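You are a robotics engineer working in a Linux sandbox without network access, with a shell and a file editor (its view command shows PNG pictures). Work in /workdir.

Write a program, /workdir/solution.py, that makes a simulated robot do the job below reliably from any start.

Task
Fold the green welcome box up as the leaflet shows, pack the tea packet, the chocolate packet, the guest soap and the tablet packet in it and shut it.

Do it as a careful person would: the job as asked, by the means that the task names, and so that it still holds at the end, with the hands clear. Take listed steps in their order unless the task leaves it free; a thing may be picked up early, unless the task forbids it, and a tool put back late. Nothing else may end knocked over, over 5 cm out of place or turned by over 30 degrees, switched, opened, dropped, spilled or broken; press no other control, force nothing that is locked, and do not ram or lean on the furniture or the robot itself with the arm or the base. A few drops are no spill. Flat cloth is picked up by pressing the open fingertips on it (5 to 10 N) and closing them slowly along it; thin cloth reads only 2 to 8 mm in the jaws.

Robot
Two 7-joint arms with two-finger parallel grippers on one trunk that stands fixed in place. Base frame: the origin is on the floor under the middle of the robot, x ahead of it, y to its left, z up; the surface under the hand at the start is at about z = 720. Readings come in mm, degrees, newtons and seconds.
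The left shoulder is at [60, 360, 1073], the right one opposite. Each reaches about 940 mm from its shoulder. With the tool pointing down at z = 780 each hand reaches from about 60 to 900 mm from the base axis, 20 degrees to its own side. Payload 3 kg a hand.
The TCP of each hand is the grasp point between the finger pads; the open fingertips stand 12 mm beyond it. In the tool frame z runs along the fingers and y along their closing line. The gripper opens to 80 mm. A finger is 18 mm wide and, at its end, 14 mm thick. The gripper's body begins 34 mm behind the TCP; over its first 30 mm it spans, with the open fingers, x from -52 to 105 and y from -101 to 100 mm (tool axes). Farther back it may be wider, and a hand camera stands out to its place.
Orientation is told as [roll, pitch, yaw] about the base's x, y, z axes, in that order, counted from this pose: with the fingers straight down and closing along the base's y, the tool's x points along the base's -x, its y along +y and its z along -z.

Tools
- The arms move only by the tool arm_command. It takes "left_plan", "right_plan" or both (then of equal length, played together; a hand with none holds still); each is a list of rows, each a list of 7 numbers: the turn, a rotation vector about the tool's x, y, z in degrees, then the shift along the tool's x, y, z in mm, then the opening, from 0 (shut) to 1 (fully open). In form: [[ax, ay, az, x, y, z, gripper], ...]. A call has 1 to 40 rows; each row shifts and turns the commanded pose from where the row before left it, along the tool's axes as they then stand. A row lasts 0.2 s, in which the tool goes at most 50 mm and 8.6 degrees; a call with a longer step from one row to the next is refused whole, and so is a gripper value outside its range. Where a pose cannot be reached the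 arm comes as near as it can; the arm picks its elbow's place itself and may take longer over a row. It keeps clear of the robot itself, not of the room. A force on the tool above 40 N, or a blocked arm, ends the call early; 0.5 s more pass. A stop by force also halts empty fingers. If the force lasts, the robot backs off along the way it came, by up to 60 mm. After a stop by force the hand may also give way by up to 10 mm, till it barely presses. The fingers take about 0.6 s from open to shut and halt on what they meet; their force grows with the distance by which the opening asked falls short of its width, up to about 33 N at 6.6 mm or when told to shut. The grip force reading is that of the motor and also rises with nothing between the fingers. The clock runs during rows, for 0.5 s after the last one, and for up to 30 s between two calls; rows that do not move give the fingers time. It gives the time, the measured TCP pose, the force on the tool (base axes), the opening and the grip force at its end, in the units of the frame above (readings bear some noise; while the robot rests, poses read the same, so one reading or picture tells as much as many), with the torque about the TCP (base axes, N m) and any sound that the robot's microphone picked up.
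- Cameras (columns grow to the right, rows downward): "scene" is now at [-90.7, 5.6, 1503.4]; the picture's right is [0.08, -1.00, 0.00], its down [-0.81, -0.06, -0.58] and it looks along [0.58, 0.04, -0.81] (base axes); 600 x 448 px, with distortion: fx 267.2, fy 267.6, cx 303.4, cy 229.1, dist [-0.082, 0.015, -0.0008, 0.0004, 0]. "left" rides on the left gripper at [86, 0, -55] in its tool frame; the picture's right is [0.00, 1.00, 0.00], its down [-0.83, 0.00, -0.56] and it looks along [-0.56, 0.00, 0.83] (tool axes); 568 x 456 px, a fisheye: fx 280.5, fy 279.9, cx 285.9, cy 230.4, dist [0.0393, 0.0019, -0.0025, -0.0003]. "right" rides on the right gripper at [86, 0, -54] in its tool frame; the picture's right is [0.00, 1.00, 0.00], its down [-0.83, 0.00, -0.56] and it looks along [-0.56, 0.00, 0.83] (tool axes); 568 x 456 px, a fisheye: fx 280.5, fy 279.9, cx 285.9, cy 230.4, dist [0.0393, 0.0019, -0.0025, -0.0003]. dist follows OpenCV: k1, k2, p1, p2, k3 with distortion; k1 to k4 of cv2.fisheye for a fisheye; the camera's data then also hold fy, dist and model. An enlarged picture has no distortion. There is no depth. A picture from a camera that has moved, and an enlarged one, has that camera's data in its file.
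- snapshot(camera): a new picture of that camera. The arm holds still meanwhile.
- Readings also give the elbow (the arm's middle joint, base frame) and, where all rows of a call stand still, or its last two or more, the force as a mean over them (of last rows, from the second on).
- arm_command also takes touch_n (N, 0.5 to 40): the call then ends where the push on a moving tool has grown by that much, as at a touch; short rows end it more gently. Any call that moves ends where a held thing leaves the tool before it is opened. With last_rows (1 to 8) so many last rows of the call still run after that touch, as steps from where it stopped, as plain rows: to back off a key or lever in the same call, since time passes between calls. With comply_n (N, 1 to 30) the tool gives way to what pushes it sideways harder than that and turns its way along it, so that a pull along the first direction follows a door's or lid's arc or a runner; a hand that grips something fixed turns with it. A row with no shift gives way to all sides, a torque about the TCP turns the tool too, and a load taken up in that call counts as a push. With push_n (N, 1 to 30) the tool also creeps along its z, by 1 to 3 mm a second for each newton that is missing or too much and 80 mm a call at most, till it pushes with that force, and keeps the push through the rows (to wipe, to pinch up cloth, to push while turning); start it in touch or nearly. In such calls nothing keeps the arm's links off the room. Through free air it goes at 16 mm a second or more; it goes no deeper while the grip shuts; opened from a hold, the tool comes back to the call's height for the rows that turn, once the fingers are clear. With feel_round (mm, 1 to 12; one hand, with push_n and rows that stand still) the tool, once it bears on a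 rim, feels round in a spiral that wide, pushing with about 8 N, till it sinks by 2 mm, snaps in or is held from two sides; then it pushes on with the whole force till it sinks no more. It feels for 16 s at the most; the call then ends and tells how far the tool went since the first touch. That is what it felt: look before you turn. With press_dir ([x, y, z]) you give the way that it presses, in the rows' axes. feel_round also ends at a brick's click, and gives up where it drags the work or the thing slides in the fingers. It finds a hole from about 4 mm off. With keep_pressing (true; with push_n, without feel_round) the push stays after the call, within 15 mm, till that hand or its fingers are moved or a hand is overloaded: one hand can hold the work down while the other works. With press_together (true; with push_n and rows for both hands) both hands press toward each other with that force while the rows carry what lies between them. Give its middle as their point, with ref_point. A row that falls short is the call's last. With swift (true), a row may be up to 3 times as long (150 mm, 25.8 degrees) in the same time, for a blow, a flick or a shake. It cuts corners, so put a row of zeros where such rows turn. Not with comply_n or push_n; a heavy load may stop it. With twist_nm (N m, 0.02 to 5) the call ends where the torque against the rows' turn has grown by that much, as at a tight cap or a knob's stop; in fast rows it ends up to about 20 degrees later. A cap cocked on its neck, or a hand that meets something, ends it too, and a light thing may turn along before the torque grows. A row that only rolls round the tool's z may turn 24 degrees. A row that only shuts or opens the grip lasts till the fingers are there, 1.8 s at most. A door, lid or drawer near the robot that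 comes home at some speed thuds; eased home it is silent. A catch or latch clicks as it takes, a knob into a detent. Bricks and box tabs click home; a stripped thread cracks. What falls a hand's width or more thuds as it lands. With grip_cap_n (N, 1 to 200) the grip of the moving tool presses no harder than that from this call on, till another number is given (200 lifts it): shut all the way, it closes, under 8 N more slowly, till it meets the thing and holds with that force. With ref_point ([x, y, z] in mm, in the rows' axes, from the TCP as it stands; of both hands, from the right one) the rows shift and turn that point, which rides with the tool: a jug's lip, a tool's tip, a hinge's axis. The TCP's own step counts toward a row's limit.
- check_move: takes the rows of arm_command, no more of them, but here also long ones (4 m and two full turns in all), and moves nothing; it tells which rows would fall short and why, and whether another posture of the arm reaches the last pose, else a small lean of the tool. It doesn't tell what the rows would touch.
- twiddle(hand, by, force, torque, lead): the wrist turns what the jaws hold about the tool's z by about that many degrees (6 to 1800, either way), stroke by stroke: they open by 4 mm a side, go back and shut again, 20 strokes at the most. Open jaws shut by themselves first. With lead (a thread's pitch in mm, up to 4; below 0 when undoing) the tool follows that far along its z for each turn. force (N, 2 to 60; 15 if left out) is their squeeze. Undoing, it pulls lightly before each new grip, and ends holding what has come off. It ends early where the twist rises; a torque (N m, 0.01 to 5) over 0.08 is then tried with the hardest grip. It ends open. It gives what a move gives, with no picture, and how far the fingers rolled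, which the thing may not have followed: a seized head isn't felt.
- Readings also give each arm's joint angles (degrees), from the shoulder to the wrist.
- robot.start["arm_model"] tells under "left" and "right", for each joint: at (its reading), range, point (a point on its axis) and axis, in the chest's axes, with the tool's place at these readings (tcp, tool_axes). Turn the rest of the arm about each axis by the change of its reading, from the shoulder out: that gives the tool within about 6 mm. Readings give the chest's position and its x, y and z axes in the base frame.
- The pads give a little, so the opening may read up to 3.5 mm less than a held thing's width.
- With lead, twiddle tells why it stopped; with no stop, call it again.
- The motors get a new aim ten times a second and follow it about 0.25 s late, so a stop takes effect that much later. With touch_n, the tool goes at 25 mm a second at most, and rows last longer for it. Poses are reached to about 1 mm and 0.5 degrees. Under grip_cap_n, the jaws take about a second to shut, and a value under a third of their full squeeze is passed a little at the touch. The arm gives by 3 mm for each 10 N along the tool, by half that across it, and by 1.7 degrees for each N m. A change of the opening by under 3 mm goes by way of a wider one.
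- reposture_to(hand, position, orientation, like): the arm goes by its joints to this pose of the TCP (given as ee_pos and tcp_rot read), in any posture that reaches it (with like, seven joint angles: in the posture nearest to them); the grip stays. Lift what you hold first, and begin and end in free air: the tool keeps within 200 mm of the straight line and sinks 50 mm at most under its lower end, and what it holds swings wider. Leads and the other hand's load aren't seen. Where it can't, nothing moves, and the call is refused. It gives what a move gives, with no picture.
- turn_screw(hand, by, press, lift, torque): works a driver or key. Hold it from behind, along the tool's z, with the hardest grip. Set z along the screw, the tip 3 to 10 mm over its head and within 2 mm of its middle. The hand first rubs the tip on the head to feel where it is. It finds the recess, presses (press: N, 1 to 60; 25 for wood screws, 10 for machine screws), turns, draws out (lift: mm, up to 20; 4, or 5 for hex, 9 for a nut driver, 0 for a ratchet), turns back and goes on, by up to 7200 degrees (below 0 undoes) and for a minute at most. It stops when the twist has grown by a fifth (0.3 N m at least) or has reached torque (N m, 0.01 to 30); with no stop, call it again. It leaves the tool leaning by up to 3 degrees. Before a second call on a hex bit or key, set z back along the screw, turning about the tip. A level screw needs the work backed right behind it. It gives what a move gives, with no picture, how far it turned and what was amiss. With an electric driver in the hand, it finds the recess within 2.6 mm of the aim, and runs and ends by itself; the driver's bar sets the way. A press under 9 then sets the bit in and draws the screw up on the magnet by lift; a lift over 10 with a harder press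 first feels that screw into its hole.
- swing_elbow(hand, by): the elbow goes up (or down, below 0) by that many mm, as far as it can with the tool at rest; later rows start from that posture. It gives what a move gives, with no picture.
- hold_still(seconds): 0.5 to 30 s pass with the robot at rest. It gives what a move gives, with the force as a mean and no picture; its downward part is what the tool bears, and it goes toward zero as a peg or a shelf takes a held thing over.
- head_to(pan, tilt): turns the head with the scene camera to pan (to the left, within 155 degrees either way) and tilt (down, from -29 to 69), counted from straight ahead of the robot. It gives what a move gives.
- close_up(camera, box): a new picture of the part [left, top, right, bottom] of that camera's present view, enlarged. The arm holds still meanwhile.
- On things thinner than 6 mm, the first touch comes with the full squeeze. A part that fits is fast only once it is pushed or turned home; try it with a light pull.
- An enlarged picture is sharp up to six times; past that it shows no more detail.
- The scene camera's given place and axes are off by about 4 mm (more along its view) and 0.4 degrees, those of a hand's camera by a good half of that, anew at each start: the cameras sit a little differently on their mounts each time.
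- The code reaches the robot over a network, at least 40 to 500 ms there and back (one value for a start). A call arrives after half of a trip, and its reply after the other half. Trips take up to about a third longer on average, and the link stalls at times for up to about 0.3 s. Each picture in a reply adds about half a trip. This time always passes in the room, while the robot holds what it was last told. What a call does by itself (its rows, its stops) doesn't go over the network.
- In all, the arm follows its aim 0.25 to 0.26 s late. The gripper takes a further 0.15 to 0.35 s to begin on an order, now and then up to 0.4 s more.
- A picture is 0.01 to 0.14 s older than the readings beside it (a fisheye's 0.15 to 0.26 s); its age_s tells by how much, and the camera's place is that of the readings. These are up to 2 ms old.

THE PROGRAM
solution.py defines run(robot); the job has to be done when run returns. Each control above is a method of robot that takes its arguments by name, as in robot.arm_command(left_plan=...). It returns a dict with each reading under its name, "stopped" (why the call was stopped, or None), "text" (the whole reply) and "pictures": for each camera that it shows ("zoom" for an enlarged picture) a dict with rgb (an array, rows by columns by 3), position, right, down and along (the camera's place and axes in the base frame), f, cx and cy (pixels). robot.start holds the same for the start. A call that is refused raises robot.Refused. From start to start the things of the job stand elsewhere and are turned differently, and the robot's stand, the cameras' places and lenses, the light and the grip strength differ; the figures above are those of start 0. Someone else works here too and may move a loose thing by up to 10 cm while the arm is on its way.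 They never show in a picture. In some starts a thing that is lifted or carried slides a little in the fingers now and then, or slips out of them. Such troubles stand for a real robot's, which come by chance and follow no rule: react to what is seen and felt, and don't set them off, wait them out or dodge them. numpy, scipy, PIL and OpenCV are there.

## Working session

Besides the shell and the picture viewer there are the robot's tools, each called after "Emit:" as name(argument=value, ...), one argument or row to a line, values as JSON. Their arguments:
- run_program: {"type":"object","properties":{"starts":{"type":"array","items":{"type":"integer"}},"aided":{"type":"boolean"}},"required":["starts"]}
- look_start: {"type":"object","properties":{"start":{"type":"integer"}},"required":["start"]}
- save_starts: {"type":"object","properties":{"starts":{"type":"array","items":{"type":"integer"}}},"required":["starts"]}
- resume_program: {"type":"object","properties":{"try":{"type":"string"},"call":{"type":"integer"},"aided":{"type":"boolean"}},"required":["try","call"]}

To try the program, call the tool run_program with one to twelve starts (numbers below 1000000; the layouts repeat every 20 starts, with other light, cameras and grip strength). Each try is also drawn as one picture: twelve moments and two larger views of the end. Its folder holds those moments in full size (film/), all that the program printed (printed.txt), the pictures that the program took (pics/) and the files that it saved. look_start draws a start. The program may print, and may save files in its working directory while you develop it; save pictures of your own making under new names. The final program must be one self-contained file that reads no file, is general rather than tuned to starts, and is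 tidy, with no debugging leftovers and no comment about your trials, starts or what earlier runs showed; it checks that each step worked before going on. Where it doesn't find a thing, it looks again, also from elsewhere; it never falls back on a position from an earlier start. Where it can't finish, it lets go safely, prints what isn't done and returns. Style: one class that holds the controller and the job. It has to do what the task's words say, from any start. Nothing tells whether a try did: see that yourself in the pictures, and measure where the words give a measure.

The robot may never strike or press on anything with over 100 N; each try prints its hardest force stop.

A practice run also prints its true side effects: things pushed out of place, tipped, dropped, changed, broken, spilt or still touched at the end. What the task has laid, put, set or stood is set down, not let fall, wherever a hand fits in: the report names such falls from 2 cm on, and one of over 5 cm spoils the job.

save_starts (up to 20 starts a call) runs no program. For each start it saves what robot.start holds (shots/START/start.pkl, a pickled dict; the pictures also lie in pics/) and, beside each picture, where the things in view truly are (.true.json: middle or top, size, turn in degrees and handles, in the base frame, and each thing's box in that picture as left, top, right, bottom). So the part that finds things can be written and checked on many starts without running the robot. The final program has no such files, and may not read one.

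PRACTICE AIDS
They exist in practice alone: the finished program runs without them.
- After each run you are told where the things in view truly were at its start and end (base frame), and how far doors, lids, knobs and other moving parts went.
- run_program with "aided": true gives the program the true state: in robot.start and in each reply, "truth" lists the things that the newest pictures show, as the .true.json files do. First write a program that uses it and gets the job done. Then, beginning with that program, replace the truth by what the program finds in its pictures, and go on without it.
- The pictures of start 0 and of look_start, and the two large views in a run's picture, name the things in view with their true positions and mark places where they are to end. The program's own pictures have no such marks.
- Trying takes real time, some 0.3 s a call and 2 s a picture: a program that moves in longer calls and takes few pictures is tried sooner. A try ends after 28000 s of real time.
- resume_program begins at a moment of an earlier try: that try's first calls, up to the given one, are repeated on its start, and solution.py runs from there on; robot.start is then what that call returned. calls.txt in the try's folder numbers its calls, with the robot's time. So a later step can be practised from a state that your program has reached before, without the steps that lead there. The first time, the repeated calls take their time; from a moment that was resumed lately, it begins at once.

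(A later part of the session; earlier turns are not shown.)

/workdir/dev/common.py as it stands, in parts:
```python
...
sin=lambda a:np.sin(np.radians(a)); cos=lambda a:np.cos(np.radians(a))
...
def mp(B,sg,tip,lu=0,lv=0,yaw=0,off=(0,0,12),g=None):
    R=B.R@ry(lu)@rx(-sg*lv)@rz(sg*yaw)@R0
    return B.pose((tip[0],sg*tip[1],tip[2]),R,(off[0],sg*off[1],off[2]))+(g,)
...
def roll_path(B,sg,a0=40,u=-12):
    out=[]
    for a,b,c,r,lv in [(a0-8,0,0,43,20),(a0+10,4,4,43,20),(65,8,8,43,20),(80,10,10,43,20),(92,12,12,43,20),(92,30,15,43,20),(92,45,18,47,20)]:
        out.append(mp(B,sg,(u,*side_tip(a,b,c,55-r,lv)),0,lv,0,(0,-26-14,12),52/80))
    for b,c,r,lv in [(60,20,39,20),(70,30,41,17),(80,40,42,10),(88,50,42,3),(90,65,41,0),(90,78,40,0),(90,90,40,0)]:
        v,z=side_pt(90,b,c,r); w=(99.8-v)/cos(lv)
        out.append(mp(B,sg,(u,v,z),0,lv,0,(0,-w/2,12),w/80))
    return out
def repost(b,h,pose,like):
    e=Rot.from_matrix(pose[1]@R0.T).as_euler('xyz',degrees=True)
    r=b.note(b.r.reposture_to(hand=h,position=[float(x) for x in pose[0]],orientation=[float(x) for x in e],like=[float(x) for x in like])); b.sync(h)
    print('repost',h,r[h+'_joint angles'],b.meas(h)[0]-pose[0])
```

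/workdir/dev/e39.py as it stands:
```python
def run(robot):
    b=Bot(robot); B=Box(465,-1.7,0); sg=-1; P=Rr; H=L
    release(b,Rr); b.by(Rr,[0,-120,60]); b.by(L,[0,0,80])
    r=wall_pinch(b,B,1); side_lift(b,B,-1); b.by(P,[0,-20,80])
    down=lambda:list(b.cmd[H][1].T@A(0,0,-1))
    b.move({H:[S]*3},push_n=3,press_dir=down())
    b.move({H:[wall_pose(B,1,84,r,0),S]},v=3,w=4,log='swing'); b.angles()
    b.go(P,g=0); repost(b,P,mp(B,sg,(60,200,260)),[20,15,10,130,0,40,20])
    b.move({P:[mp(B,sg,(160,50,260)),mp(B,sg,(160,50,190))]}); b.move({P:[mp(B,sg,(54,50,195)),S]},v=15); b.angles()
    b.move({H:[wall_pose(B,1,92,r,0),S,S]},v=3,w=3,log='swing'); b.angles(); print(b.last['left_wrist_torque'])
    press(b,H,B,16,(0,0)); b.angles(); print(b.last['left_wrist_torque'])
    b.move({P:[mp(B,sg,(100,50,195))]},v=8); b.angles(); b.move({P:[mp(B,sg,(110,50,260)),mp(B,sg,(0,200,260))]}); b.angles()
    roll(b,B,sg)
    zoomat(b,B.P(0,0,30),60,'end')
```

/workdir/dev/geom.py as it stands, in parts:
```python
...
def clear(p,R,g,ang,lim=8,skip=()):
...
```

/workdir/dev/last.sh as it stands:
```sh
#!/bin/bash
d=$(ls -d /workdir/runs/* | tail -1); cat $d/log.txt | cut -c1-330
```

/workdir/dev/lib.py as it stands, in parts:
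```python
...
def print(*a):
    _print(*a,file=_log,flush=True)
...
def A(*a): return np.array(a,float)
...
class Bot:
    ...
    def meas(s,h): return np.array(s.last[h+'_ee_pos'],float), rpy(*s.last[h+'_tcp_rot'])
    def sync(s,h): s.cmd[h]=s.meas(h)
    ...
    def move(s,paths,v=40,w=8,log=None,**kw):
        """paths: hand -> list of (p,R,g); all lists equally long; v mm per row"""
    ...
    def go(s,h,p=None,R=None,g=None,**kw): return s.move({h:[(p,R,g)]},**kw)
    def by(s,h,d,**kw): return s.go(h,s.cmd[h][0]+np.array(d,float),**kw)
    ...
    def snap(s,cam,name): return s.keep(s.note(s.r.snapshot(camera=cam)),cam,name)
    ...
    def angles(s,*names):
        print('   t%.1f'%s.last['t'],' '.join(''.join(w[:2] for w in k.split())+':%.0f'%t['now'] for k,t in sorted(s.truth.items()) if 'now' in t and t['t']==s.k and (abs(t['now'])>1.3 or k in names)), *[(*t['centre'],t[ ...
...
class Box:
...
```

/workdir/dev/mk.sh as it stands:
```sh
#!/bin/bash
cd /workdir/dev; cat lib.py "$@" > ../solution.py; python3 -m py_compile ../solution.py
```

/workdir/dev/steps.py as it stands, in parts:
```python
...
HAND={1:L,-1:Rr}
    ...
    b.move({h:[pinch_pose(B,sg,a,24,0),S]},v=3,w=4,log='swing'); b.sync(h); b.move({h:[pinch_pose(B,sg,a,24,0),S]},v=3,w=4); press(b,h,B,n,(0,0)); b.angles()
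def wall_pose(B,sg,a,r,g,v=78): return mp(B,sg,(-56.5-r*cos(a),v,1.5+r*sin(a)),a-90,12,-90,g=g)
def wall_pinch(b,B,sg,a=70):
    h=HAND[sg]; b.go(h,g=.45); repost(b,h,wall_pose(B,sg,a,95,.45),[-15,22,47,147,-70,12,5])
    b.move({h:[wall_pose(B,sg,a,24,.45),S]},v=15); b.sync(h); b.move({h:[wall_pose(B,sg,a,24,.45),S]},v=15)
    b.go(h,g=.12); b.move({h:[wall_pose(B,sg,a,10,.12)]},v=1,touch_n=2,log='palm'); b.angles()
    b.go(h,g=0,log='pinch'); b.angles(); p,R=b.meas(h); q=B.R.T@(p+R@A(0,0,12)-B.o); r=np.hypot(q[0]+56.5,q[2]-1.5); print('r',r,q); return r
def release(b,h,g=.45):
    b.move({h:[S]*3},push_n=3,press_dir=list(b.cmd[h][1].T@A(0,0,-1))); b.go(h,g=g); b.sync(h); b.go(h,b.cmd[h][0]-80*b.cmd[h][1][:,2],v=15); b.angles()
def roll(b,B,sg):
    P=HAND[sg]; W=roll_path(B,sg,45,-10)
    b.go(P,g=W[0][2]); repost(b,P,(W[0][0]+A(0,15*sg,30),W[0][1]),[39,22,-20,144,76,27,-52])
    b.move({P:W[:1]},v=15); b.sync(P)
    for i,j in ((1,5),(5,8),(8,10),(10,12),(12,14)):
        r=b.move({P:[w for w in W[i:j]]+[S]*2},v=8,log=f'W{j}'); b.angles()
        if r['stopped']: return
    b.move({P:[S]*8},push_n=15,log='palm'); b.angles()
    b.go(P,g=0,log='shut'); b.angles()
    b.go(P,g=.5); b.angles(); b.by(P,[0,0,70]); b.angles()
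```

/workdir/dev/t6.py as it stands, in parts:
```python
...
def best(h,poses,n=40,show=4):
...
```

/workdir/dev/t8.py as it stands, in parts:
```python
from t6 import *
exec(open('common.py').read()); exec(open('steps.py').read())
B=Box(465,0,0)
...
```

```bash
cd /workdir/dev; ./last.sh
```

```text
   t308.6 bawa:70 frwa:70 lebaea:74 lefrea:76 leinwa:1 leouwa:45 lewato:8 ribaea:76 rifrea:77 (465.0, -2.0, 721.0, -90.0, 0)
repost left [-17.9, 20.6, 47.7, 147.9, -114.9, 13.4, 45.5] [ 0.  -0.1 -0.3]
t322.6 palm l [399.2  78.7 746.6] err[0. 0. 0.] 0.0d F[-0.3 -0.5  0.5] g10.1 stopped in row 10 (left hand): F changed by as much as was asked; the 
   t322.6 bawa:70 frwa:70 lebaea:74 lefrea:76 leinwa:1 leouwa:45 lewato:8 rifrea:77 (465.0, -2.0, 721.0, -90.0, 0)
t323.9 pinch l [399.1  78.7 746.7] err[-0.1  0.   0.1] 0.1d F[-0.3  0.4  0. ] g2.6 
   t323.9 bawa:70 frwa:70 lebaea:74 lefrea:73 leinwa:1 leouwa:44 lewato:8 rifrea:77 (465.0, -2.0, 722.0, -90.0, 0)
r 15.160050540082233 [-61.9  77.9  15.7]
repost right [-42.7, 12.0, 53.6, 151.5, -25.2, 23.2, -56.4] [ 0.2 -0.2 -0.3]
t330.8  r [ 456.5 -236.4  733.1] err[0. 0. 0.] 0.0d F[ 0.  -0.7  0.6] g21.5 stopped in row 6 (right hand): F changed by as much as was asked; the 
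t332.0 press l [399.   78.6 746.7] err[0. 0. 0.] 0.0d F[-2.9  4.3 11.5] g2.6 
t334.8 push r [ 457.2 -234.5  733.8] err[0. 0. 0.] 0.0d F[ 1.1 -4.2  0.1] g21.5 
   t334.8 bawa:70 frwa:70 lebaea:74 lefrea:73 leinwa:1 leouwa:44 lewato:8 ribaea:76 rifrea:77 (465.0, -2.0, 722.0, -90.0, 0)
corner1 [  15.5 -220.8    1.1]
t336.4 lift1 r [ 455.  -233.6  741.5] err[0. 0. 0.] 0.0d F[ 0.8 -5.   0.6] g21.6 
   t336.4 bawa:70 frwa:70 lebaea:74 lefrea:73 leinwa:1 leouwa:44 lewato:8 ribaea:76 rifrea:77 riinwa:3 riouwa:4 riwato:4 (465.0, -2.0, 722.0, -90.0, 0)
t337.8 hand r [ 453.5 -232.6  741.5] err[0. 0. 0.] 0.0d F[ 0.4 -3.9  0.4] g21.5 
   t337.8 bawa:70 frwa:70 lebaea:74 lefrea:73 leinwa:1 leouwa:44 lewato:8 ribaea:76 rifrea:77 riinwa:4 riouwa:4 riwato:4 (465.0, -2.0, 722.0, -90.0, 0)
corner2 [ -32.6 -223.     3. ] [ 0.4 -3.9  0.4]
[-32.6 223.    3. ] 7.0857381313440335 125.65414630882138
t339.8 to25 r [ 453.3 -220.   777.8] err[-0.2 -0.7  0. ] 0.5d F[ 0.6 -3.7  1.1] g21.7 
   t339.8 bawa:70 frwa:70 lebaea:74 lefrea:73 leinwa:1 leouwa:44 lewato:8 ribaea:76 rifrea:77 riinwa:13 riouwa:12 riwato:14 (465.0, -2.0, 722.0, -90.0, 0)
t341.8 to45 r [ 452.  -193.4  813.6] err[-0.3  1.5 -0.4] 0.4d F[ 0.9 -1.7  0.1] g21.3 
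   t341.8 frwa:70 lebaea:74 lefrea:73 leinwa:1 leouwa:44 lewato:8 ribaea:76 rifrea:77 riinwa:14 riouwa:30 riwato:19 (465.0, -2.0, 722.0, -90.0, 0)
t344.2 to70 r [ 451.6 -149.2  842.8] err[ 0.3  0.9 -0.6] 0.4d F[-0.4 -0.6  0. ] g21.5 
   t344.2 frwa:70 lebaea:74 lefrea:73 leinwa:1 leouwa:44 lewato:8 ribaea:76 rifrea:77 riinwa:9 riouwa:59 riwato:15 (465.0, -2.0, 722.0, -90.0, 0)
t346.5 to92 r [ 451.2 -102.5  849.4] err[-0.1  1.3 -1.3] 0.4d F[-0.5 -1.2  0.5] g21.5 
   t346.5 frwa:70 lebaea:74 lefrea:73 leinwa:1 leouwa:44 lewato:8 ribaea:87 rifrea:87 riinwa:8 riouwa:85 riwato:13 (465.0, -2.0, 722.0, -90.0, 0)
   t350.1 frwa:70 lebaea:74 lefrea:73 leouwa:44 lewato:8 ribaea:88 rifrea:88 riinwa:7 riouwa:86 riwato:12 (465.0, -2.0, 722.0, -90.0, 0)
t351.9 back r [ 452.3 -192.2  813.9] err[ 0.   2.7 -0.1] 0.3d F[ 0.   0.  -0.3] g21.5 
   t351.9 frwa:69 lebaea:74 lefrea:73 leouwa:44 lewato:8 ribaea:77 rifrea:77 riinwa:1 riouwa:45 riwato:6 (465.0, -2.0, 722.0, -90.0, 0)
   t353.0 frwa:70 lebaea:74 lefrea:73 leouwa:44 lewato:8 ribaea:77 rifrea:77 riinwa:1 riouwa:45 riwato:6 (465.0, -2.0, 722.0, -90.0, 0)
   J [-15.2, 39.1, 41.9, 139.6, -127.3, 23.4, 48.0] [-8.6, 9.4, 16.9, 151.2, -83.7, 5.2, -1.4]
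t357.1 swing l [406.6  78.  748.6] err[ 0.9 -0.8  0.3] 0.4d F[0.8 0.2 2.6] g2.6 
   t357.1 bawa:70 frwa:83 lebaea:74 lefrea:74 leouwa:33 lewato:8 rifrea:78 riinwa:1 riwato:6 (466.0, -3.0, 722.0, -90.0, 0)
repost right [12.0, -3.7, 6.8, 135.5, 0.6, 48.1, 18.4] [0.3 0.1 0.2]
   t365.5 bawa:90 frwa:83 lebaea:84 lefrea:74 leouwa:33 lewato:8 li:6 rifrea:78 (465.0, -3.0, 722.0, -90.0, 0)
t367.2 swing l [410.6  78.5 750.9] err[ 1.2 -0.3  2.5] 1.7d F[-1.8  2.   7. ] g3.7 
   t367.2 bawa:90 frwa:85 lebaea:84 lefrea:74 leinwa:5 leouwa:29 lewato:14 li:7 rifrea:79 (467.0, -4.0, 723.0, -92.0, 1)
[0.19, -0.83, 0.14]
t368.4 press l [411.1  78.6 748.4] err[0. 0. 0.] 0.0d F[-2.5  2.  11. ] g4.1 
   t368.4 bawa:90 frwa:85 lebaea:84 lefrea:74 leinwa:5 leouwa:28 lewato:14 li:6 rifrea:79 (467.0, -4.0, 722.0, -92.0, 0)
[0.21, -1.05, 0.2]
   t370.3 bawa:81 frwa:85 lebaea:74 lefrea:75 leinwa:5 leouwa:28 lewato:14 li:2 rifrea:79 (467.0, -4.0, 722.0, -92.0, 0)
   t372.3 bawa:78 frwa:85 lebaea:74 lefrea:75 leinwa:5 leouwa:28 lewato:14 ribaea:77 rifrea:79 (467.0, -4.0, 722.0, -92.0, 0)
repost right [41.5, 13.6, -25.0, 149.5, 66.1, 27.0, -44.6] [-0.2 -0.1  0.1]
t381.7 W5 r [ 456.1 -120.4  823.5] err[ 1.1  0.1 -0.5] 0.2d F[ 0.3 -1.9  0. ] g51.5 
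   t381.7 frwa:85 lebaea:74 lefrea:75 leinwa:5 leouwa:29 lewato:14 ribaea:91 rifrea:90 riinwa:12 riouwa:90 riwato:19 (467.0, -4.0, 723.0, -92.0, 1)
t384.4 W8 r [455.9 -83.4 795.3] err[ 0.9 -0.5  0.1] 0.6d F[-0.4 -4.3  4.9] g49.3 
   t384.4 frwa:85 lebaea:74 lefrea:75 leinwa:5 leouwa:29 lewato:14 ribaea:101 rifrea:102 riinwa:14 riouwa:91 riwato:64 (467.0, -4.0, 721.0, -92.0, 0)
t386.2 W10 r [455.4 -81.8 770. ] err[ 0.4 -0.9  0.1] 0.4d F[-0.5 -4.   4.5] g46.6 
   t386.2 bawa:75 frwa:85 lebaea:74 lefrea:75 leinwa:5 leouwa:29 lewato:13 ribaea:97 rifrea:99 riinwa:69 riouwa:91 riwato:52 (467.0, -4.0, 721.0, -92.0, 0)
t388.4 W12 r [456.  -88.4 763.8] err[ 1.  -0.4  7.7] 0.7d F[-5.9 -6.2 22.9] g29.1 
   t388.4 bawa:75 frwa:85 lebaea:74 lefrea:75 leinwa:5 leouwa:29 lewato:13 ribaea:93 rifrea:95 riinwa:106 riouwa:91 riwato:40 (467.0, -4.0, 721.0, -92.0, 0)
t389.8 W14 r [455.8 -92.1 760.6] err[0.8 4.5 8. ] 0.8d F[-4.2  2.4 21.7] g22.8 
   t389.8 bawa:76 frwa:85 lebaea:74 lefrea:75 leinwa:5 leouwa:29 lewato:13 ribaea:89 rifrea:90 riinwa:115 riouwa:90 riwato:42 (467.0, -4.0, 721.0, -92.0, 0)
t392.7 palm r [455.9 -94.  759.2] err[0. 0. 0.] 0.0d F[-3.4  0.4 13.6] g19.6 
   t392.7 bawa:77 frwa:85 lebaea:74 lefrea:75 leinwa:5 leouwa:29 lewato:13 ribaea:89 rifrea:90 riinwa:116 riouwa:90 riwato:46 (468.0, -4.0, 721.0, -92.0, 0)
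t394.1 shut r [455.7 -96.8 757.6] err[-0.2 -2.8 -1.6] 0.5d F[-1.9 -4.2  9.9] g13.9 
   t394.1 bawa:78 frwa:85 lebaea:74 lefrea:75 leinwa:5 leouwa:29 lewato:13 ribaea:90 rifrea:90 riinwa:121 riouwa:90 riwato:50 (468.0, -4.0, 721.0, -92.0, 0)
   t396.6 frwa:85 lebaea:74 lefrea:75 leinwa:5 leouwa:29 lewato:13 ribaea:89 rifrea:89 riinwa:112 riouwa:89 riwato:43 (467.0, -5.0, 722.0, -92.0, 0)
   t397.6 frwa:85 lebaea:74 lefrea:75 leinwa:5 leouwa:29 lewato:13 ribaea:77 rifrea:83 riinwa:70 riouwa:51 riwato:32 (467.0, -5.0, 722.0, -92.0, 0)
```

View /workdir/runs/056_start0/film.png

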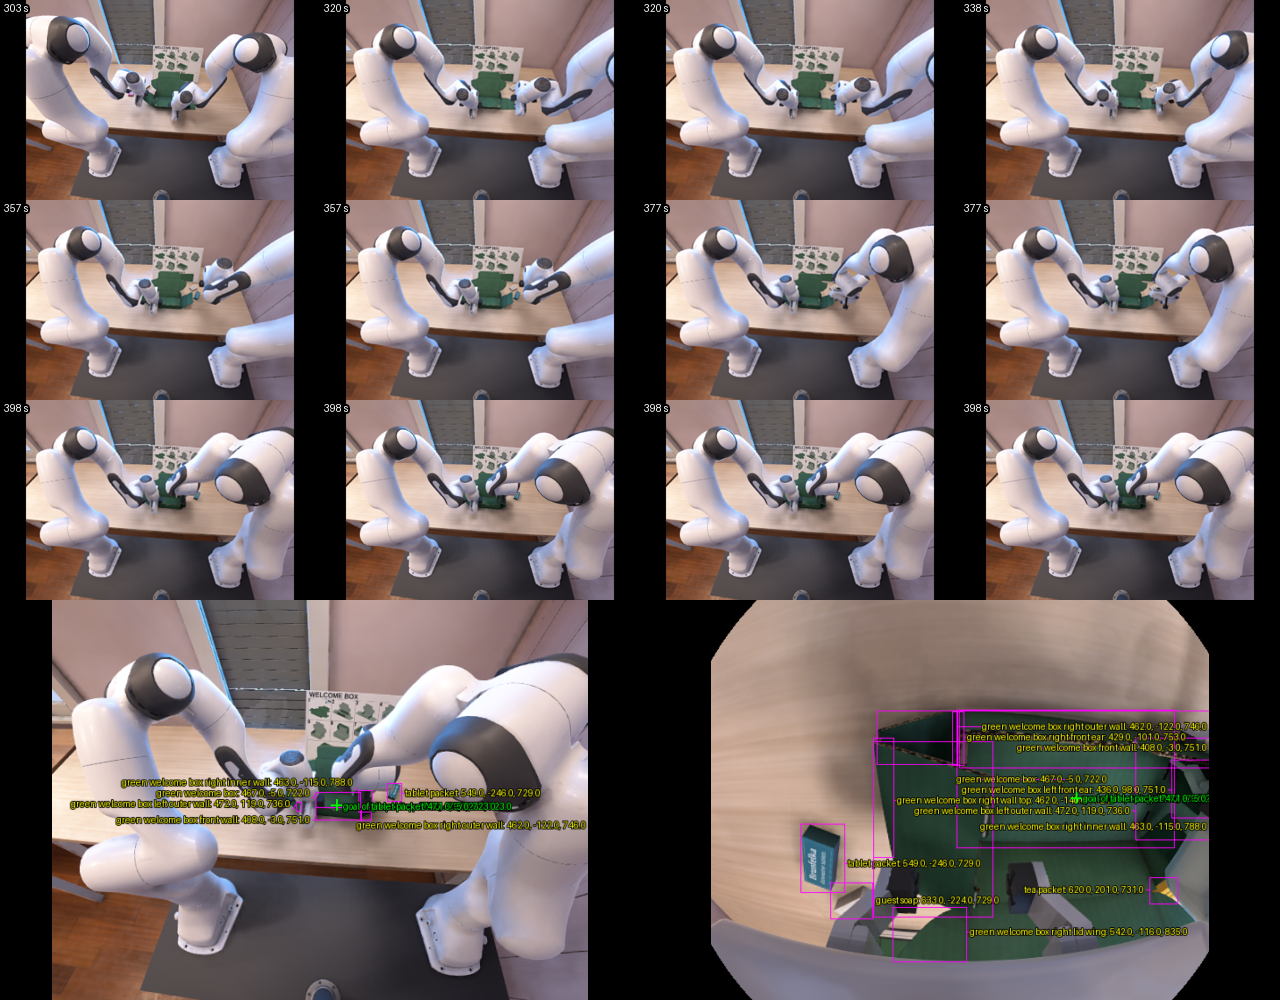

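View /workdir/runs/056_start0/01_end.png

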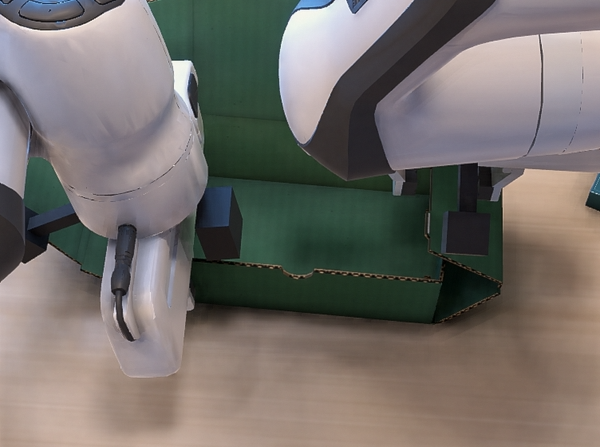

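```bash
cd /workdir/dev; cat kin.py; cat t6.py
```

```text
import numpy as np
from scipy.spatial.transform import Rotation as Rot
class Arm:
    def __init__(s,m,chest=(0,0,1073.)):
        s.q0=np.radians(m['at']); s.ax=np.array(m['axis'],float); s.ax/=np.linalg.norm(s.ax,axis=1)[:,None]
        s.pt=np.array(m['point'],float)+chest; s.p0=np.array(m['tcp'],float)+chest; s.R0=np.array(m['tool_axes'],float).T
        s.lo,s.hi=np.radians(m['range']).T
    def fk(s,q):
        R=np.eye(3); t=np.zeros(3); ax=[]; pt=[]
        Q=Rot.from_rotvec(s.ax*(q-s.q0)[:,None]).as_matrix()
        for i in range(7):
            ax.append(R@s.ax[i]); pt.append(R@s.pt[i]+t)
            t=t+R@(s.pt[i]-Q[i]@s.pt[i]); R=R@Q[i]
        p=R@s.p0+t; ax=np.array(ax); pt=np.array(pt)
        return p,R@s.R0,np.vstack([np.cross(ax,p-pt).T/300,ax.T]),pt
    def ik(s,p,R,q,pull=0.,ref=None,n=40):
        q=np.array(q,float)
        for i in range(n):
            p1,R1,J,_=s.fk(q); e=np.r_[(p-p1)/300,Rot.from_matrix(R@R1.T).as_rotvec()]
            Ji=J.T@np.linalg.inv(J@J.T+1e-4*np.eye(6)); d=Ji@e
            if pull and i<n-8: d+=(np.eye(7)-Ji@J)@(pull*(ref-q))
            elif np.abs(e).max()<1e-4: break
            q=np.clip(q+d*min(1,.3/max(np.abs(d).max(),1e-9)),s.lo,s.hi)
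        return q,np.abs(e).max()
    def margin(s,q): return np.degrees(np.minimum(q-s.lo,s.hi-q))
from geom import *
from kin import *
import builtins,pickle; print=builtins.print
st=pickle.load(open('../shots/0/start.pkl','rb')); arm={h:Arm(st['arm_model'][h]) for h in (L,Rr)}
def best(h,poses,n=40,show=4):
    a=arm[h]; rng=np.random.default_rng(0); out=[]
    for k in range(n):
        q,e=a.ik(*poses[0][:2],rng.uniform(a.lo,a.hi)*.5+np.radians([10,0,0,60,0,20,0]),n=60)
        if e>1e-3 or abs(a.fk(q)[3][3][1])<250 or abs(q[0])>1.4 or abs(q[2])>1.4: continue
        Q=[q]
        for p in poses[1:]:
            q,e=a.ik(*p[:2],q)
            if e>1e-3: break
            Q.append(q)
        else:
            Q=np.array(Q); out.append((min(a.margin(q).min() for q in Q),np.degrees(np.abs(np.diff(Q,axis=0)).sum(0).max()) if len(Q)>1 else 0,np.degrees(Q[0]),np.degrees(Q[-1]),a.fk(Q[0])[3][3],min(np.linalg.svd(a.fk(q)[2])[1][-1] for q in Q)))
    out.sort(key=lambda o:-o[0]+.1*o[1])
    for o in out[:show]: print('margin %.0f travel %.0f'%o[:2],o[2].round(),o[3].round(),'elbow',o[4].round(),'sv %.2f'%o[5])
if __name__=='__main__':
  print(arm[L].fk(np.radians([133.1, -39.7, -101.8, 144.5, 136.7, -16.5, -116.3]))[0], arm[Rr].fk(np.radians([-5.3, 33.2, 15.2, 155.8, -47.5, -16.2, -35.3]))[0])
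  for x in (373,450):
    B=Box(x,0,0)
    ori=lambda lu,lv,yaw:B.R@ry(lu)@rx(-lv)@rz(yaw)@R0
    fork=lambda u,v,z,lu,lv,yaw:B.pose((u,v,z),ori(lu,lv,yaw),(0,40,12))+(1,)
    print('back ear',x); best(L,[fork(*w) for w in [(76,230,80,0,35,-75),(76,136,30,0,35,-75),(52,140,28,0,30,-74),(38,136,31,0,29,-67),(26,126,32,0,27,-56),(18,113,32,0,23,-44),(15,97,32,-1,20,-32),(17,82,32,-4,17,-20),(25,68,35,-8,20,-8)]],80,6)
    print('front ear'); best(L,[fork(*w) for w in [(-85,190,80,-18,30,20),(-80,131,28,-18,30,20),(-62.6,129.6,31.7,-15,30,18.5),(-50.7,124.8,34.5,-11,30,16.5),(-41,116,36.7,-7,30,13),(-31,105,38,-3,30,5),(-20,93,38,0,30,0),(-19,80,37.6,0,30,0),(-25.8,69,36.3,0,30,0)]],80,6)
```

```bash
cd /workdir/dev; cat > t10.py <<'E'
from t6 import *
import geom
exec(open('common.py').read())
B=Box(465,0,0)
def wall_pose(B,sg,a,r,g,v=77,lv=5,yaw=90): return mp(B,sg,(-56.5-r*cos(a),v,1.5+r*sin(a)),a-90,lv,yaw,g=g)
for lv in (5,):
  best(L,[wall_pose(B,1,a,r,0,lv=lv) for a,r in ((70,95),(70,50),(70,14),(80,14),(92,14))],120,8)
for a,r in ((70,50),(70,14),(84,14),(92,14)):
    p,R,g=wall_pose(B,1,a,r,3/80); print(a,r,geom.clear(p-A(465,0,0),R,g,dict(front=a,back=max(70,a),feL=80,beL=80,oL=45,tL=8,iL=1),12))
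E
python3 t10.py
```

```text
margin 24 travel 57 [ -30.   26.   63.  150. -100.   28. -149.] [ -26.   47.   50.  137.  -74.   30. -184.] elbow [ 247.  384. 1340.] sv 0.26
margin 24 travel 56 [ -32.   28.   65.  150. -100.   29. -150.] [ -27.   48.   51.  137.  -75.   31. -183.] elbow [ 251.  392. 1336.] sv 0.27
margin 23 travel 47 [ -43.   44.   74.  151. -105.   45. -154.] [ -35.   57.   59.  137.  -83.   41. -181.] elbow [ 287.  463. 1284.] sv 0.36
margin 24 travel 61 [ -23.   22.   56.  150.  -99.   23. -148.] [ -22.   44.   47.  138.  -71.   27. -185.] elbow [ 233.  360. 1350.] sv 0.23
margin 22 travel 42 [ -48.   60.   78.  152. -109.   59. -158.] [ -42.   69.   65.  137.  -90.   53. -180.] elbow [ 308.  517. 1217.] sv 0.44
margin 22 travel 64 [ -18.   19.   51.  150.  -98.   20. -147.] [ -19.   42.   45.  138.  -68.   24. -187.] elbow [ 226.  347. 1354.] sv 0.22
margin 22 travel 65 [ -16.   18.   49.  150.  -98.   19. -147.] [ -18.   41.   43.  138.  -67.   23. -187.] elbow [ 223.  342. 1356.] sv 0.21
margin 21 travel 65 [ -16.   18.   49.  150.  -98.   19. -147.] [ -18.   41.   43.  138.  -66.   23. -188.] elbow [ 222.  342. 1356.] sv 0.21
70 50 {'tip+/front': -0.0, 'tip+/feL': 7.1, 'shank+/front': 8.7, 'tip-/front': -0.0, 'tip-/feL': 7.1, 'shank-/front': 8.7}
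70 14 {'body/front': -1.3, 'body/feL': 1.2, 'tip+/table': 8.6, 'tip+/front': -0.0, 'tip+/feL': 6.1, 'shank+/front': 3.0, 'shank+/feL': 4.4, 'tip-/front': 0.0, 'tip-/feL': 6.1, 'shank-/front': 3.0, 'shank-/feL': 3.0}
84 14 {'body/front': -1.3, 'body/feL': 1.2, 'body/beL': 8.6, 'tip+/front': -0.0, 'tip+/feL': 6.1, 'shank+/front': 3.0, 'shank+/feL': 4.4, 'tip-/front': 0.0, 'tip-/feL': 6.1, 'shank-/front': 3.0, 'shank-/feL': 3.0}
92 14 {'body/front': -1.3, 'body/back': 6.3, 'body/lid': 1.9, 'body/feL': 1.2, 'body/beL': -1.7, 'body/wL': 2.0, 'tip+/front': 0.0, 'tip+/feL': 6.1, 'shank+/front': 3.0, 'shank+/feL': 4.4, 'tip-/front': -0.0, 'tip-/feL': 6.1, 'shank-/front': 3.0, 'shank-/feL': 3.0}
```

```bash
cd /workdir/dev; python3 - <<'E'
s=open('steps.py').read()
s=s.replace("def wall_pose(B,sg,a,r,g,v=78): return mp(B,sg,(-56.5-r*cos(a),v,1.5+r*sin(a)),a-90,12,-90,g=g)","def wall_pose(B,sg,a,r,g,v=77): return mp(B,sg,(-56.5-r*cos(a),v,1.5+r*sin(a)),a-90,5,90,g=g)")
s=s.replace("repost(b,h,wall_pose(B,sg,a,95,.45),[-15,22,47,147,-70,12,5])","repost(b,h,wall_pose(B,sg,a,115,.45),[-35,35,68,150,-102,35,-152])")
open('steps.py','w').write(s)
s=open('e39.py').read()
s=s.replace("b.by(L,[0,0,80])","b.by(L,[0,0,120])").replace("wall_pose(B,1,92,r,0)","wall_pose(B,1,91.5,r,0)").replace("    roll(b,B,sg)","    if b.truth['back wall']['now']>85: roll(b,B,sg)")
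open('e39.py','w').write(s)
E
./mk.sh common.py steps.py e39.py
```

```text
(no output)
```

Emit:
resume_program(
  try="049_start0",
  call=144,
  aided=true,
)

```text
start 0: the program ran to its end; ended at 374 s after 41 calls; force stops 0; side effects: wb box front is still touched; picture: runs/057_start0/film.png
truly, at the start (base frame, mm): green welcome box middle [365.0, 25.0, 721.0], turned -89.0 degrees; tea packet middle [620.0, 201.0, 731.0], turned 140.0 degrees; green welcome box inside top [369.0, 25.0, 723.0], turned -89.0 degrees; chocolate packet middle [545.0, 311.0, 728.0], turned -176.0 degrees; guest soap middle [633.0, -224.0, 729.0], turned -53.0 degrees; tablet packet middle [533.0, -238.0, 729.0], turned 161.0 degrees; green welcome box right lid wing middle [539.0, -80.0, 721.0], turned to 0.0 degrees (shut 90.0, open 0.0); green welcome box right back ear middle [453.0, -93.0, 721.0], turned to 0.0 degrees (shut 90.0, open 0.0); welcome box leaflet middle [800.0, -64.0, 853.0], turned -91.0 degrees; green welcome box right inner wall middle [370.0, -169.0, 721.0], turned to 0.0 degrees (shut 90.0, open 0.0); green welcome box left back ear middle [447.0, 147.0, 721.0], turned to 0.0 degrees (shut 90.0, open 0.0); green welcome box right wall top middle [369.0, -136.0, 721.0], turned to 0.0 degrees (shut 90.0, open 0.0); green welcome box left lid wing middle [533.0, 138.0, 721.0], turned to 0.0 degrees (shut 90.0, open 0.0); green welcome box left inner wall middle [360.0, 218.0, 721.0], turned to 0.0 degrees (shut 90.0, open 0.0); green welcome box left wall top middle [361.0, 185.0, 721.0], turned to 0.0 degrees (shut 90.0, open 0.0); green welcome box right outer wall middle [368.0, -103.0, 721.0], turned to -0.0 degrees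 (shut 90.0, open 0.0)
truly, at the end (base frame, mm): green welcome box middle [466.0, -1.0, 722.0], turned -90.0 degrees; tea packet middle [620.0, 201.0, 731.0], turned 140.0 degrees; green welcome box inside top [470.0, -1.0, 723.0], turned -90.0 degrees; chocolate packet middle [545.0, 311.0, 728.0], turned -176.0 degrees; guest soap middle [633.0, -224.0, 729.0], turned -53.0 degrees; tablet packet middle [549.0, -246.0, 729.0], turned 156.0 degrees; green welcome box left front ear middle [434.0, 95.0, 749.0], turned to 86.7 degrees (shut 90.0, open 0.0); green welcome box left outer wall middle [465.0, 121.0, 740.0], turned to 37.9 degrees (shut 90.0, open 0.0); green welcome box front wall middle [410.0, -1.0, 751.0], turned to 91.1 degrees (shut 90.0, open 0.0); green welcome box left wall top middle [465.0, 146.0, 760.0], turned to 7.6 degrees (shut 90.0, open 0.0); green welcome box left back ear middle [504.0, 101.0, 754.0], turned to 74.5 degrees (shut 90.0, open 0.0); green welcome box left inner wall middle [465.0, 169.0, 784.0], turned to 1.3 degrees (shut 90.0, open 0.0); green welcome box back wall middle [528.0, -1.0, 751.0], turned to 77.9 degrees (shut 90.0, open 0.0); green welcome box left lid wing middle [544.0, 108.0, 834.0], turned to 0.0 degrees (shut 90.0, open 0.0); green welcome box right front ear middle [435.0, -97.0, 749.0], turned to 86.8 degrees (shut 90.0, open 0.0); green welcome box lid middle [544.0, -1.0, 833.0], turned to 1.3 degrees (shut 90.0, open 0.0)
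truly, parts that move: green welcome box right lid wing turns from 90 (shut) to 0 (open) degrees: 0 at the start, 0 to 0.1 on the way, 0.1 at the end; green welcome box right back ear turns from 90 (shut) to 0 (open) degrees: 0 at the start, 0 to 87.7 on the way, 76.6 at the end; green welcome box right inner wall turns from 90 (shut) to 0 (open) degrees: 0 at the start, 0 to 13.8 on the way, 1.4 at the end; green welcome box left back ear turns from 90 (shut) to 0 (open) degrees: 0 at the start, 0 to 85 on the way, 74.5 at the end; green welcome box right wall top turns from 90 (shut) to 0 (open) degrees: 0 at the start, -0.4 to 18.3 on the way, 6.4 at the end; green welcome box left lid wing turns from 90 (shut) to 0 (open) degrees: 0 at the start, 0 to 0 on the way, 0 at the end; green welcome box left inner wall turns from 90 (shut) to 0 (open) degrees: 0 at the start, 0 to 1.4 on the way, 1.3 at the end; green welcome box left wall top turns from 90 (shut) to 0 (open) degrees: 0 at the start, 0 to 7.7 on the way, 7.6 at the end
```

```bash
cd /workdir/dev; ./last.sh | cut -c1-200 | grep -v -e '^t3[0-9.]* to' -e corner
```

```text
   t308.6 bawa:70 frwa:70 lebaea:74 lefrea:76 leinwa:1 leouwa:45 lewato:8 ribaea:76 rifrea:77 (465.0, -2.0, 721.0, -90.0, 0)
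repost left [-39.6, 26.9, 73.2, 152.3, -96.0, 30.0, -153.2] [ 0.2 -0.1  0.3]
t323.4 palm l [399.6  75.7 746. ] err[0. 0. 0.] 0.0d F[-0.3 -0.5  0.3] g9.8 stopped in row 12 (left hand): F changed by as much as was asked; the 
   t323.4 bawa:70 frwa:70 lebaea:74 lefrea:76 leinwa:1 leouwa:45 lewato:8 rifrea:77 (465.0, -2.0, 721.0, -90.0, 0)
t324.6 pinch l [398.7  74.8 745.8] err[-0.9 -0.9 -0.2] 0.1d F[-0.7  0.4  0.4] g2.8 
   t324.6 bawa:70 frwa:70 lebaea:74 lefrea:76 leinwa:1 leouwa:45 lewato:8 rifrea:77 (464.0, -2.0, 721.0, -90.0, 0)
r 14.263642638423605 [-62.2  75.4  14.6]
repost right [-44.0, 12.3, 54.9, 151.3, -25.7, 23.9, -55.9] [-0.3 -0.1  0.4]
t331.5  r [ 456.  -236.7  733.3] err[0. 0. 0.] 0.0d F[ 0.  -0.7  0.6] g21.5 stopped in row 6 (right hand): F changed by as much as was asked; the 
t332.8 press l [398.6  74.7 745.7] err[0. 0. 0.] 0.0d F[-2.3  2.3 11. ] g2.8 
t335.6 push r [ 456.9 -234.2  733.8] err[0. 0. 0.] 0.0d F[ 0.2 -4.9 -0.2] g21.5 
   t335.6 bawa:70 frwa:70 lebaea:74 lefrea:76 leinwa:1 leouwa:45 lewato:8 ribaea:76 rifrea:77 (464.0, -2.0, 722.0, -90.0, 0)
t337.1 lift1 r [ 454.6 -233.6  741.7] err[0. 0. 0.] 0.0d F[ 0.5 -3.2  0.2] g21.5 
   t337.1 bawa:70 frwa:70 lebaea:74 lefrea:76 leinwa:1 leouwa:45 lewato:8 ribaea:76 rifrea:77 riinwa:3 riouwa:4 riwato:3 (465.0, -2.0, 722.0, -90.0, 0)
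t338.6 hand r [ 452.9 -232.9  741.5] err[0. 0. 0.] 0.0d F[ 0.6 -3.8  0.5] g21.5 
   t338.6 bawa:70 frwa:70 lebaea:74 lefrea:76 leinwa:1 leouwa:45 lewato:8 ribaea:76 rifrea:77 riinwa:4 riouwa:4 riwato:4 (465.0, -2.0, 722.0, -90.0, 0)
[-33.3 223.2   3.1] 7.074770507629158 125.84794764069333
   t340.6 bawa:70 frwa:70 lebaea:74 lefrea:76 leinwa:1 leouwa:45 lewato:8 ribaea:76 rifrea:77 riinwa:14 riouwa:11 riwato:15 (464.0, -2.0, 722.0, -90.0, 0)
   t342.6 frwa:70 lebaea:74 lefrea:76 leouwa:45 lewato:8 ribaea:76 rifrea:77 riinwa:12 riouwa:31 riwato:18 (464.0, -2.0, 722.0, -90.0, 0)
   t345.2 frwa:70 lebaea:74 lefrea:76 leouwa:45 lewato:8 ribaea:76 rifrea:77 riinwa:10 riouwa:59 riwato:16 (464.0, -2.0, 722.0, -90.0, 0)
   t347.5 frwa:69 lebaea:74 lefrea:76 leouwa:44 lewato:8 ribaea:87 rifrea:87 riinwa:7 riouwa:85 riwato:14 (464.0, -2.0, 722.0, -90.0, 0)
   t351.1 frwa:69 lebaea:74 lefrea:76 leouwa:44 lewato:8 ribaea:88 rifrea:88 riinwa:7 riouwa:86 riwato:13 (465.0, -2.0, 722.0, -90.0, 0)
t352.9 back r [ 451.2 -192.5  814.4] err[-0.4  2.5  0.2] 0.1d F[-0.3  0.4 -0.1] g22.0 
   t352.9 frwa:69 lebaea:74 lefrea:76 leouwa:44 lewato:8 ribaea:77 rifrea:77 riinwa:1 riouwa:45 riwato:6 (464.0, -3.0, 722.0, -90.0, 0)
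   t353.9 bawa:70 frwa:69 lebaea:74 lefrea:76 leouwa:44 lewato:8 rifrea:77 riinwa:1 riouwa:45 riwato:6 (464.0, -3.0, 722.0, -90.0, 0)
   J [-23.3, 45.6, 52.2, 141.4, -115.6, 37.7, -145.4] [-7.3, 9.3, 15.7, 151.3, -83.8, 5.1, -1.2]
t358.3 swing l [406.8  75.4 747.6] err[ 1.  -0.9  0. ] 0.2d F[-0.1  0.  -0.5] g2.9 
   t358.3 bawa:70 frwa:84 lebaea:74 lefrea:79 leouwa:41 lewato:8 rifrea:79 riinwa:1 riwato:6 (466.0, -1.0, 722.0, -90.0, 0)
repost right [11.9, -3.7, 6.8, 135.5, 0.7, 48.3, 18.4] [-0.4 -0.4 -0.4]
   t366.9 bawa:90 frwa:84 lebaea:85 lefrea:78 leouwa:39 lewato:8 li:5 rifrea:79 (465.0, -1.0, 722.0, -90.0, 0)
t368.5 swing l [408.9  76.3 747.6] err[-0.3 -0.  -0.1] 0.6d F[-0.7  0.9  2.8] g2.3 
   t368.5 bawa:90 frwa:91 lebaea:85 lefrea:86 leouwa:38 lewato:8 li:5 rifrea:86 tufl:2 (465.0, -1.0, 722.0, -90.0, 0)
[0.11, -0.24, -0.11]
t369.8 press l [408.9  76.2 747.6] err[0. 0. 0.] 0.0d F[-2.7  3.6 17.8] g2.3 
   t369.8 bawa:90 frwa:91 lebaea:85 lefrea:86 leouwa:38 lewato:8 li:5 rifrea:86 tufl:2 (465.0, -1.0, 722.0, -90.0, 0)
[0.48, -0.1, -0.04]
   t371.6 bawa:80 frwa:91 lebaea:74 lefrea:87 leouwa:38 lewato:8 li:1 rifrea:87 tufl:2 (465.0, -1.0, 722.0, -90.0, 0)
   t373.6 bawa:78 frwa:91 lebaea:74 lefrea:87 leouwa:38 lewato:8 ribaea:77 rifrea:87 (465.0, -1.0, 722.0, -90.0, 0)
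```

```bash
cd /workdir/dev; tail -4 ../runs/057_start0/calls.txt; cat >> steps.py <<'E'
def roll2(b,B,sg,u=-10):
    P=HAND[sg]; W=roll_path(B,sg,45,u)
    b.go(P,g=W[0][2]); repost(b,P,(W[0][0]+A(0,15*sg,30),W[0][1]),[39,22,-20,144,76,27,-52])
    b.move({P:W[:1]},v=15); b.sync(P)
    for i,j in ((1,8),(8,10)):
        r=b.move({P:[w for w in W[i:j]]+[S]*2},v=8,log=f'W{j}'); b.angles()
    for w,z in ((36,36),(27,33),(19,30),(12,27)):
        r=b.move({P:[mp(B,sg,(u,99.8,z),0,0,0,(0,w/2,12),w/80),S,S]},v=4,w=4,log=f'sq{w}',grip_cap_n=15); b.angles()
        if r['stopped'] or r[P+'_grip_width']>w+4: break
def clamp(b,B,sg,n,f,u=-10):
    P=HAND[sg]; b.sync(P)
    for k in range(2):
        w=b.last[P+'_grip_width']; z=b.meas(P)[0][2]-732
        b.move({P:[mp(B,sg,(u,99.8,z),0,0,0,(0,w/2,12),0)]+[(None,None,0)]*3},v=3,grip_cap_n=f); b.sync(P)
        if abs(b.last[P+'_grip_width']-w)<1.5: break
    b.move({P:[S]*6},push_n=n,keep_pressing=True,log='palm'); b.angles()
E
cat > e40.py <<'E'
def run(robot):
    b=Bot(robot); B=Box(465.3,-1,0); sg=-1; P=Rr; H=L
    roll2(b,B,sg); clamp(b,B,sg,14,6)
    release(b,H); b.by(H,[0,30,110]); b.angles()
    b.go(H,g=0); repost(b,H,mp(B,-sg,(40,220,270)),[20,15,10,130,0,40,20])
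    b.move({H:[mp(B,-sg,(160,70,270),10),mp(B,-sg,(160,70,190),10)]})
    for u in (90,70,54,44):
        b.move({H:[mp(B,-sg,(u,70,195),10),S]},v=15,log=f'flap{u}'); b.angles(); print(b.meas(P)[0],b.last[P+'_grip_width'])
    clamp(b,B,sg,18,6)
    b.move({H:[mp(B,-sg,(110,70,195),10)]},v=8); b.angles(); b.move({H:[mp(B,-sg,(110,70,270),10),mp(B,-sg,(-100,90,270),-15),mp(B,-sg,(-100,70,45),-15)]}); b.angles(); b.sync(H)
    for u in (-74,-69,-66,-64):
        b.move({H:[mp(B,-sg,(u,70,45),-15),S]},v=3,log=f'front{u}'); b.angles(); print(b.meas(P)[0],b.last[P+'_grip_width'])
    clamp(b,B,sg,25,4)
    b.snap(P,'p'); b.by(H,[-30,0,0])
    b.move({P:[S]*3},push_n=3); b.go(P,g=.4,grip_cap_n=200); b.angles(); b.by(P,[0,0,70]); b.angles()
E
./mk.sh common.py steps.py e40.py
```

```text
182 371.6 s arm_command
183 373.6 s arm_command
184 373.8 s snapshot
185 374.0 s close_up
```

Emit:
resume_program(
  try="057_start0",
  call=183,
  aided=true,
)

```text
start 0: the program ran to its end; ended at 437 s after 36 calls; force stops 0; side effects: wb box right side is still touched; wb box right inner is still touched; picture: runs/058_start0/film.png
truly, at the start (base frame, mm): green welcome box middle [365.0, 25.0, 721.0], turned -89.0 degrees; tea packet middle [620.0, 201.0, 731.0], turned 140.0 degrees; green welcome box inside top [369.0, 25.0, 723.0], turned -89.0 degrees; chocolate packet middle [545.0, 311.0, 728.0], turned -176.0 degrees; guest soap middle [633.0, -224.0, 729.0], turned -53.0 degrees; tablet packet middle [533.0, -238.0, 729.0], turned 161.0 degrees; green welcome box right lid wing middle [539.0, -80.0, 721.0], turned to 0.0 degrees (shut 90.0, open 0.0); green welcome box right back ear middle [453.0, -93.0, 721.0], turned to 0.0 degrees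 (shut 90.0, open 0.0); welcome box leaflet middle [800.0, -64.0, 853.0], turned -91.0 degrees; green welcome box right inner wall middle [370.0, -169.0, 721.0], turned to 0.0 degrees (shut 90.0, open 0.0); green welcome box left back ear middle [447.0, 147.0, 721.0], turned to 0.0 degrees (shut 90.0, open 0.0); green welcome box right wall top middle [369.0, -136.0, 721.0], turned to 0.0 degrees (shut 90.0, open 0.0); green welcome box left lid wing middle [533.0, 138.0, 721.0], turned to 0.0 degrees (shut 90.0, open 0.0); green welcome box left inner wall middle [360.0, 218.0, 721.0], turned to 0.0 degrees (shut 90.0, open 0.0); green welcome box left wall top middle [361.0, 185.0, 721.0], turned to 0.0 degrees (shut 90.0, open 0.0); green welcome box right outer wall middle [368.0, -103.0, 721.0], turned to -0.0 degrees (shut 90.0, open 0.0)
truly, at the end (base frame, mm): green welcome box middle [463.0, -15.0, 754.0], turned -90.0 degrees; tea packet middle [620.0, 201.0, 731.0], turned 140.0 degrees; green welcome box inside top [467.0, -14.0, 755.0], turned -90.0 degrees; chocolate packet middle [545.0, 311.0, 728.0], turned -176.0 degrees; guest soap middle [633.0, -224.0, 729.0], turned -53.0 degrees; tablet packet middle [549.0, -246.0, 729.0], turned 156.0 degrees; green welcome box right inner wall middle [463.0, -76.0, 816.0], turned to 89.8 degrees (shut 90.0, open 0.0); green welcome box right outer wall middle [463.0, -99.0, 815.0], turned to 87.8 degrees (shut 90.0, open 0.0); green welcome box right front ear middle [427.0, -94.0, 815.0], turned to 89.0 degrees (shut 90.0, open 0.0); green welcome box right wall top middle [463.0, -87.0, 844.0], turned to 58.0 degrees (shut 90.0, open 0.0); green welcome box right back ear middle [499.0, -94.0, 815.0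], turned to 89.0 degrees (shut 90.0, open 0.0); green welcome box front wall middle [402.0, -5.0, 781.0], turned to 81.4 degrees (shut 90.0, open 0.0); green welcome box back wall middle [524.0, -5.0, 782.0], turned to 81.3 degrees (shut 90.0, open 0.0); green welcome box right lid wing middle [537.0, -80.0, 897.0], turned to -1.2 degrees (shut 90.0, open 0.0); green welcome box lid middle [536.0, 23.0, 860.0], turned to 1.1 degrees (shut 90.0, open 0.0); green welcome box tuck flap middle [546.0, 49.0, 936.0], turned to 1.5 degrees (shut 90.0, open 0.0)
truly, parts that move: green welcome box right lid wing turns from 90 (shut) to 0 (open) degrees: 0 at the start, -1.3 to 0.1 on the way, -1.2 at the end; green welcome box right back ear turns from 90 (shut) to 0 (open) degrees: 0 at the start, 0 to 99.5 on the way, 89 at the end; green welcome box right inner wall turns from 90 (shut) to 0 (open) degrees: 0 at the start, 0 to 108 on the way, 89.8 at the end; green welcome box left back ear turns from 90 (shut) to 0 (open) degrees: 0 at the start, 0 to 85.8 on the way, 74.5 at the end; green welcome box right wall top turns from 90 (shut) to 0 (open) degrees: 0 at the start, -0.4 to 73.8 on the way, 58 at the end; green welcome box left lid wing turns from 90 (shut) to 0 (open) degrees: 0 at the start, 0 to 0 on the way, 0 at the end; green welcome box left inner wall turns from 90 (shut) to 0 (open) degrees: 0 at the start, 0 to 1.4 on the way, 1.3 at the end; green welcome box left wall top turns from 90 (shut) to 0 (open) degrees: 0 at the start, 0 to 7.7 on the way, 7.5 at the end
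```

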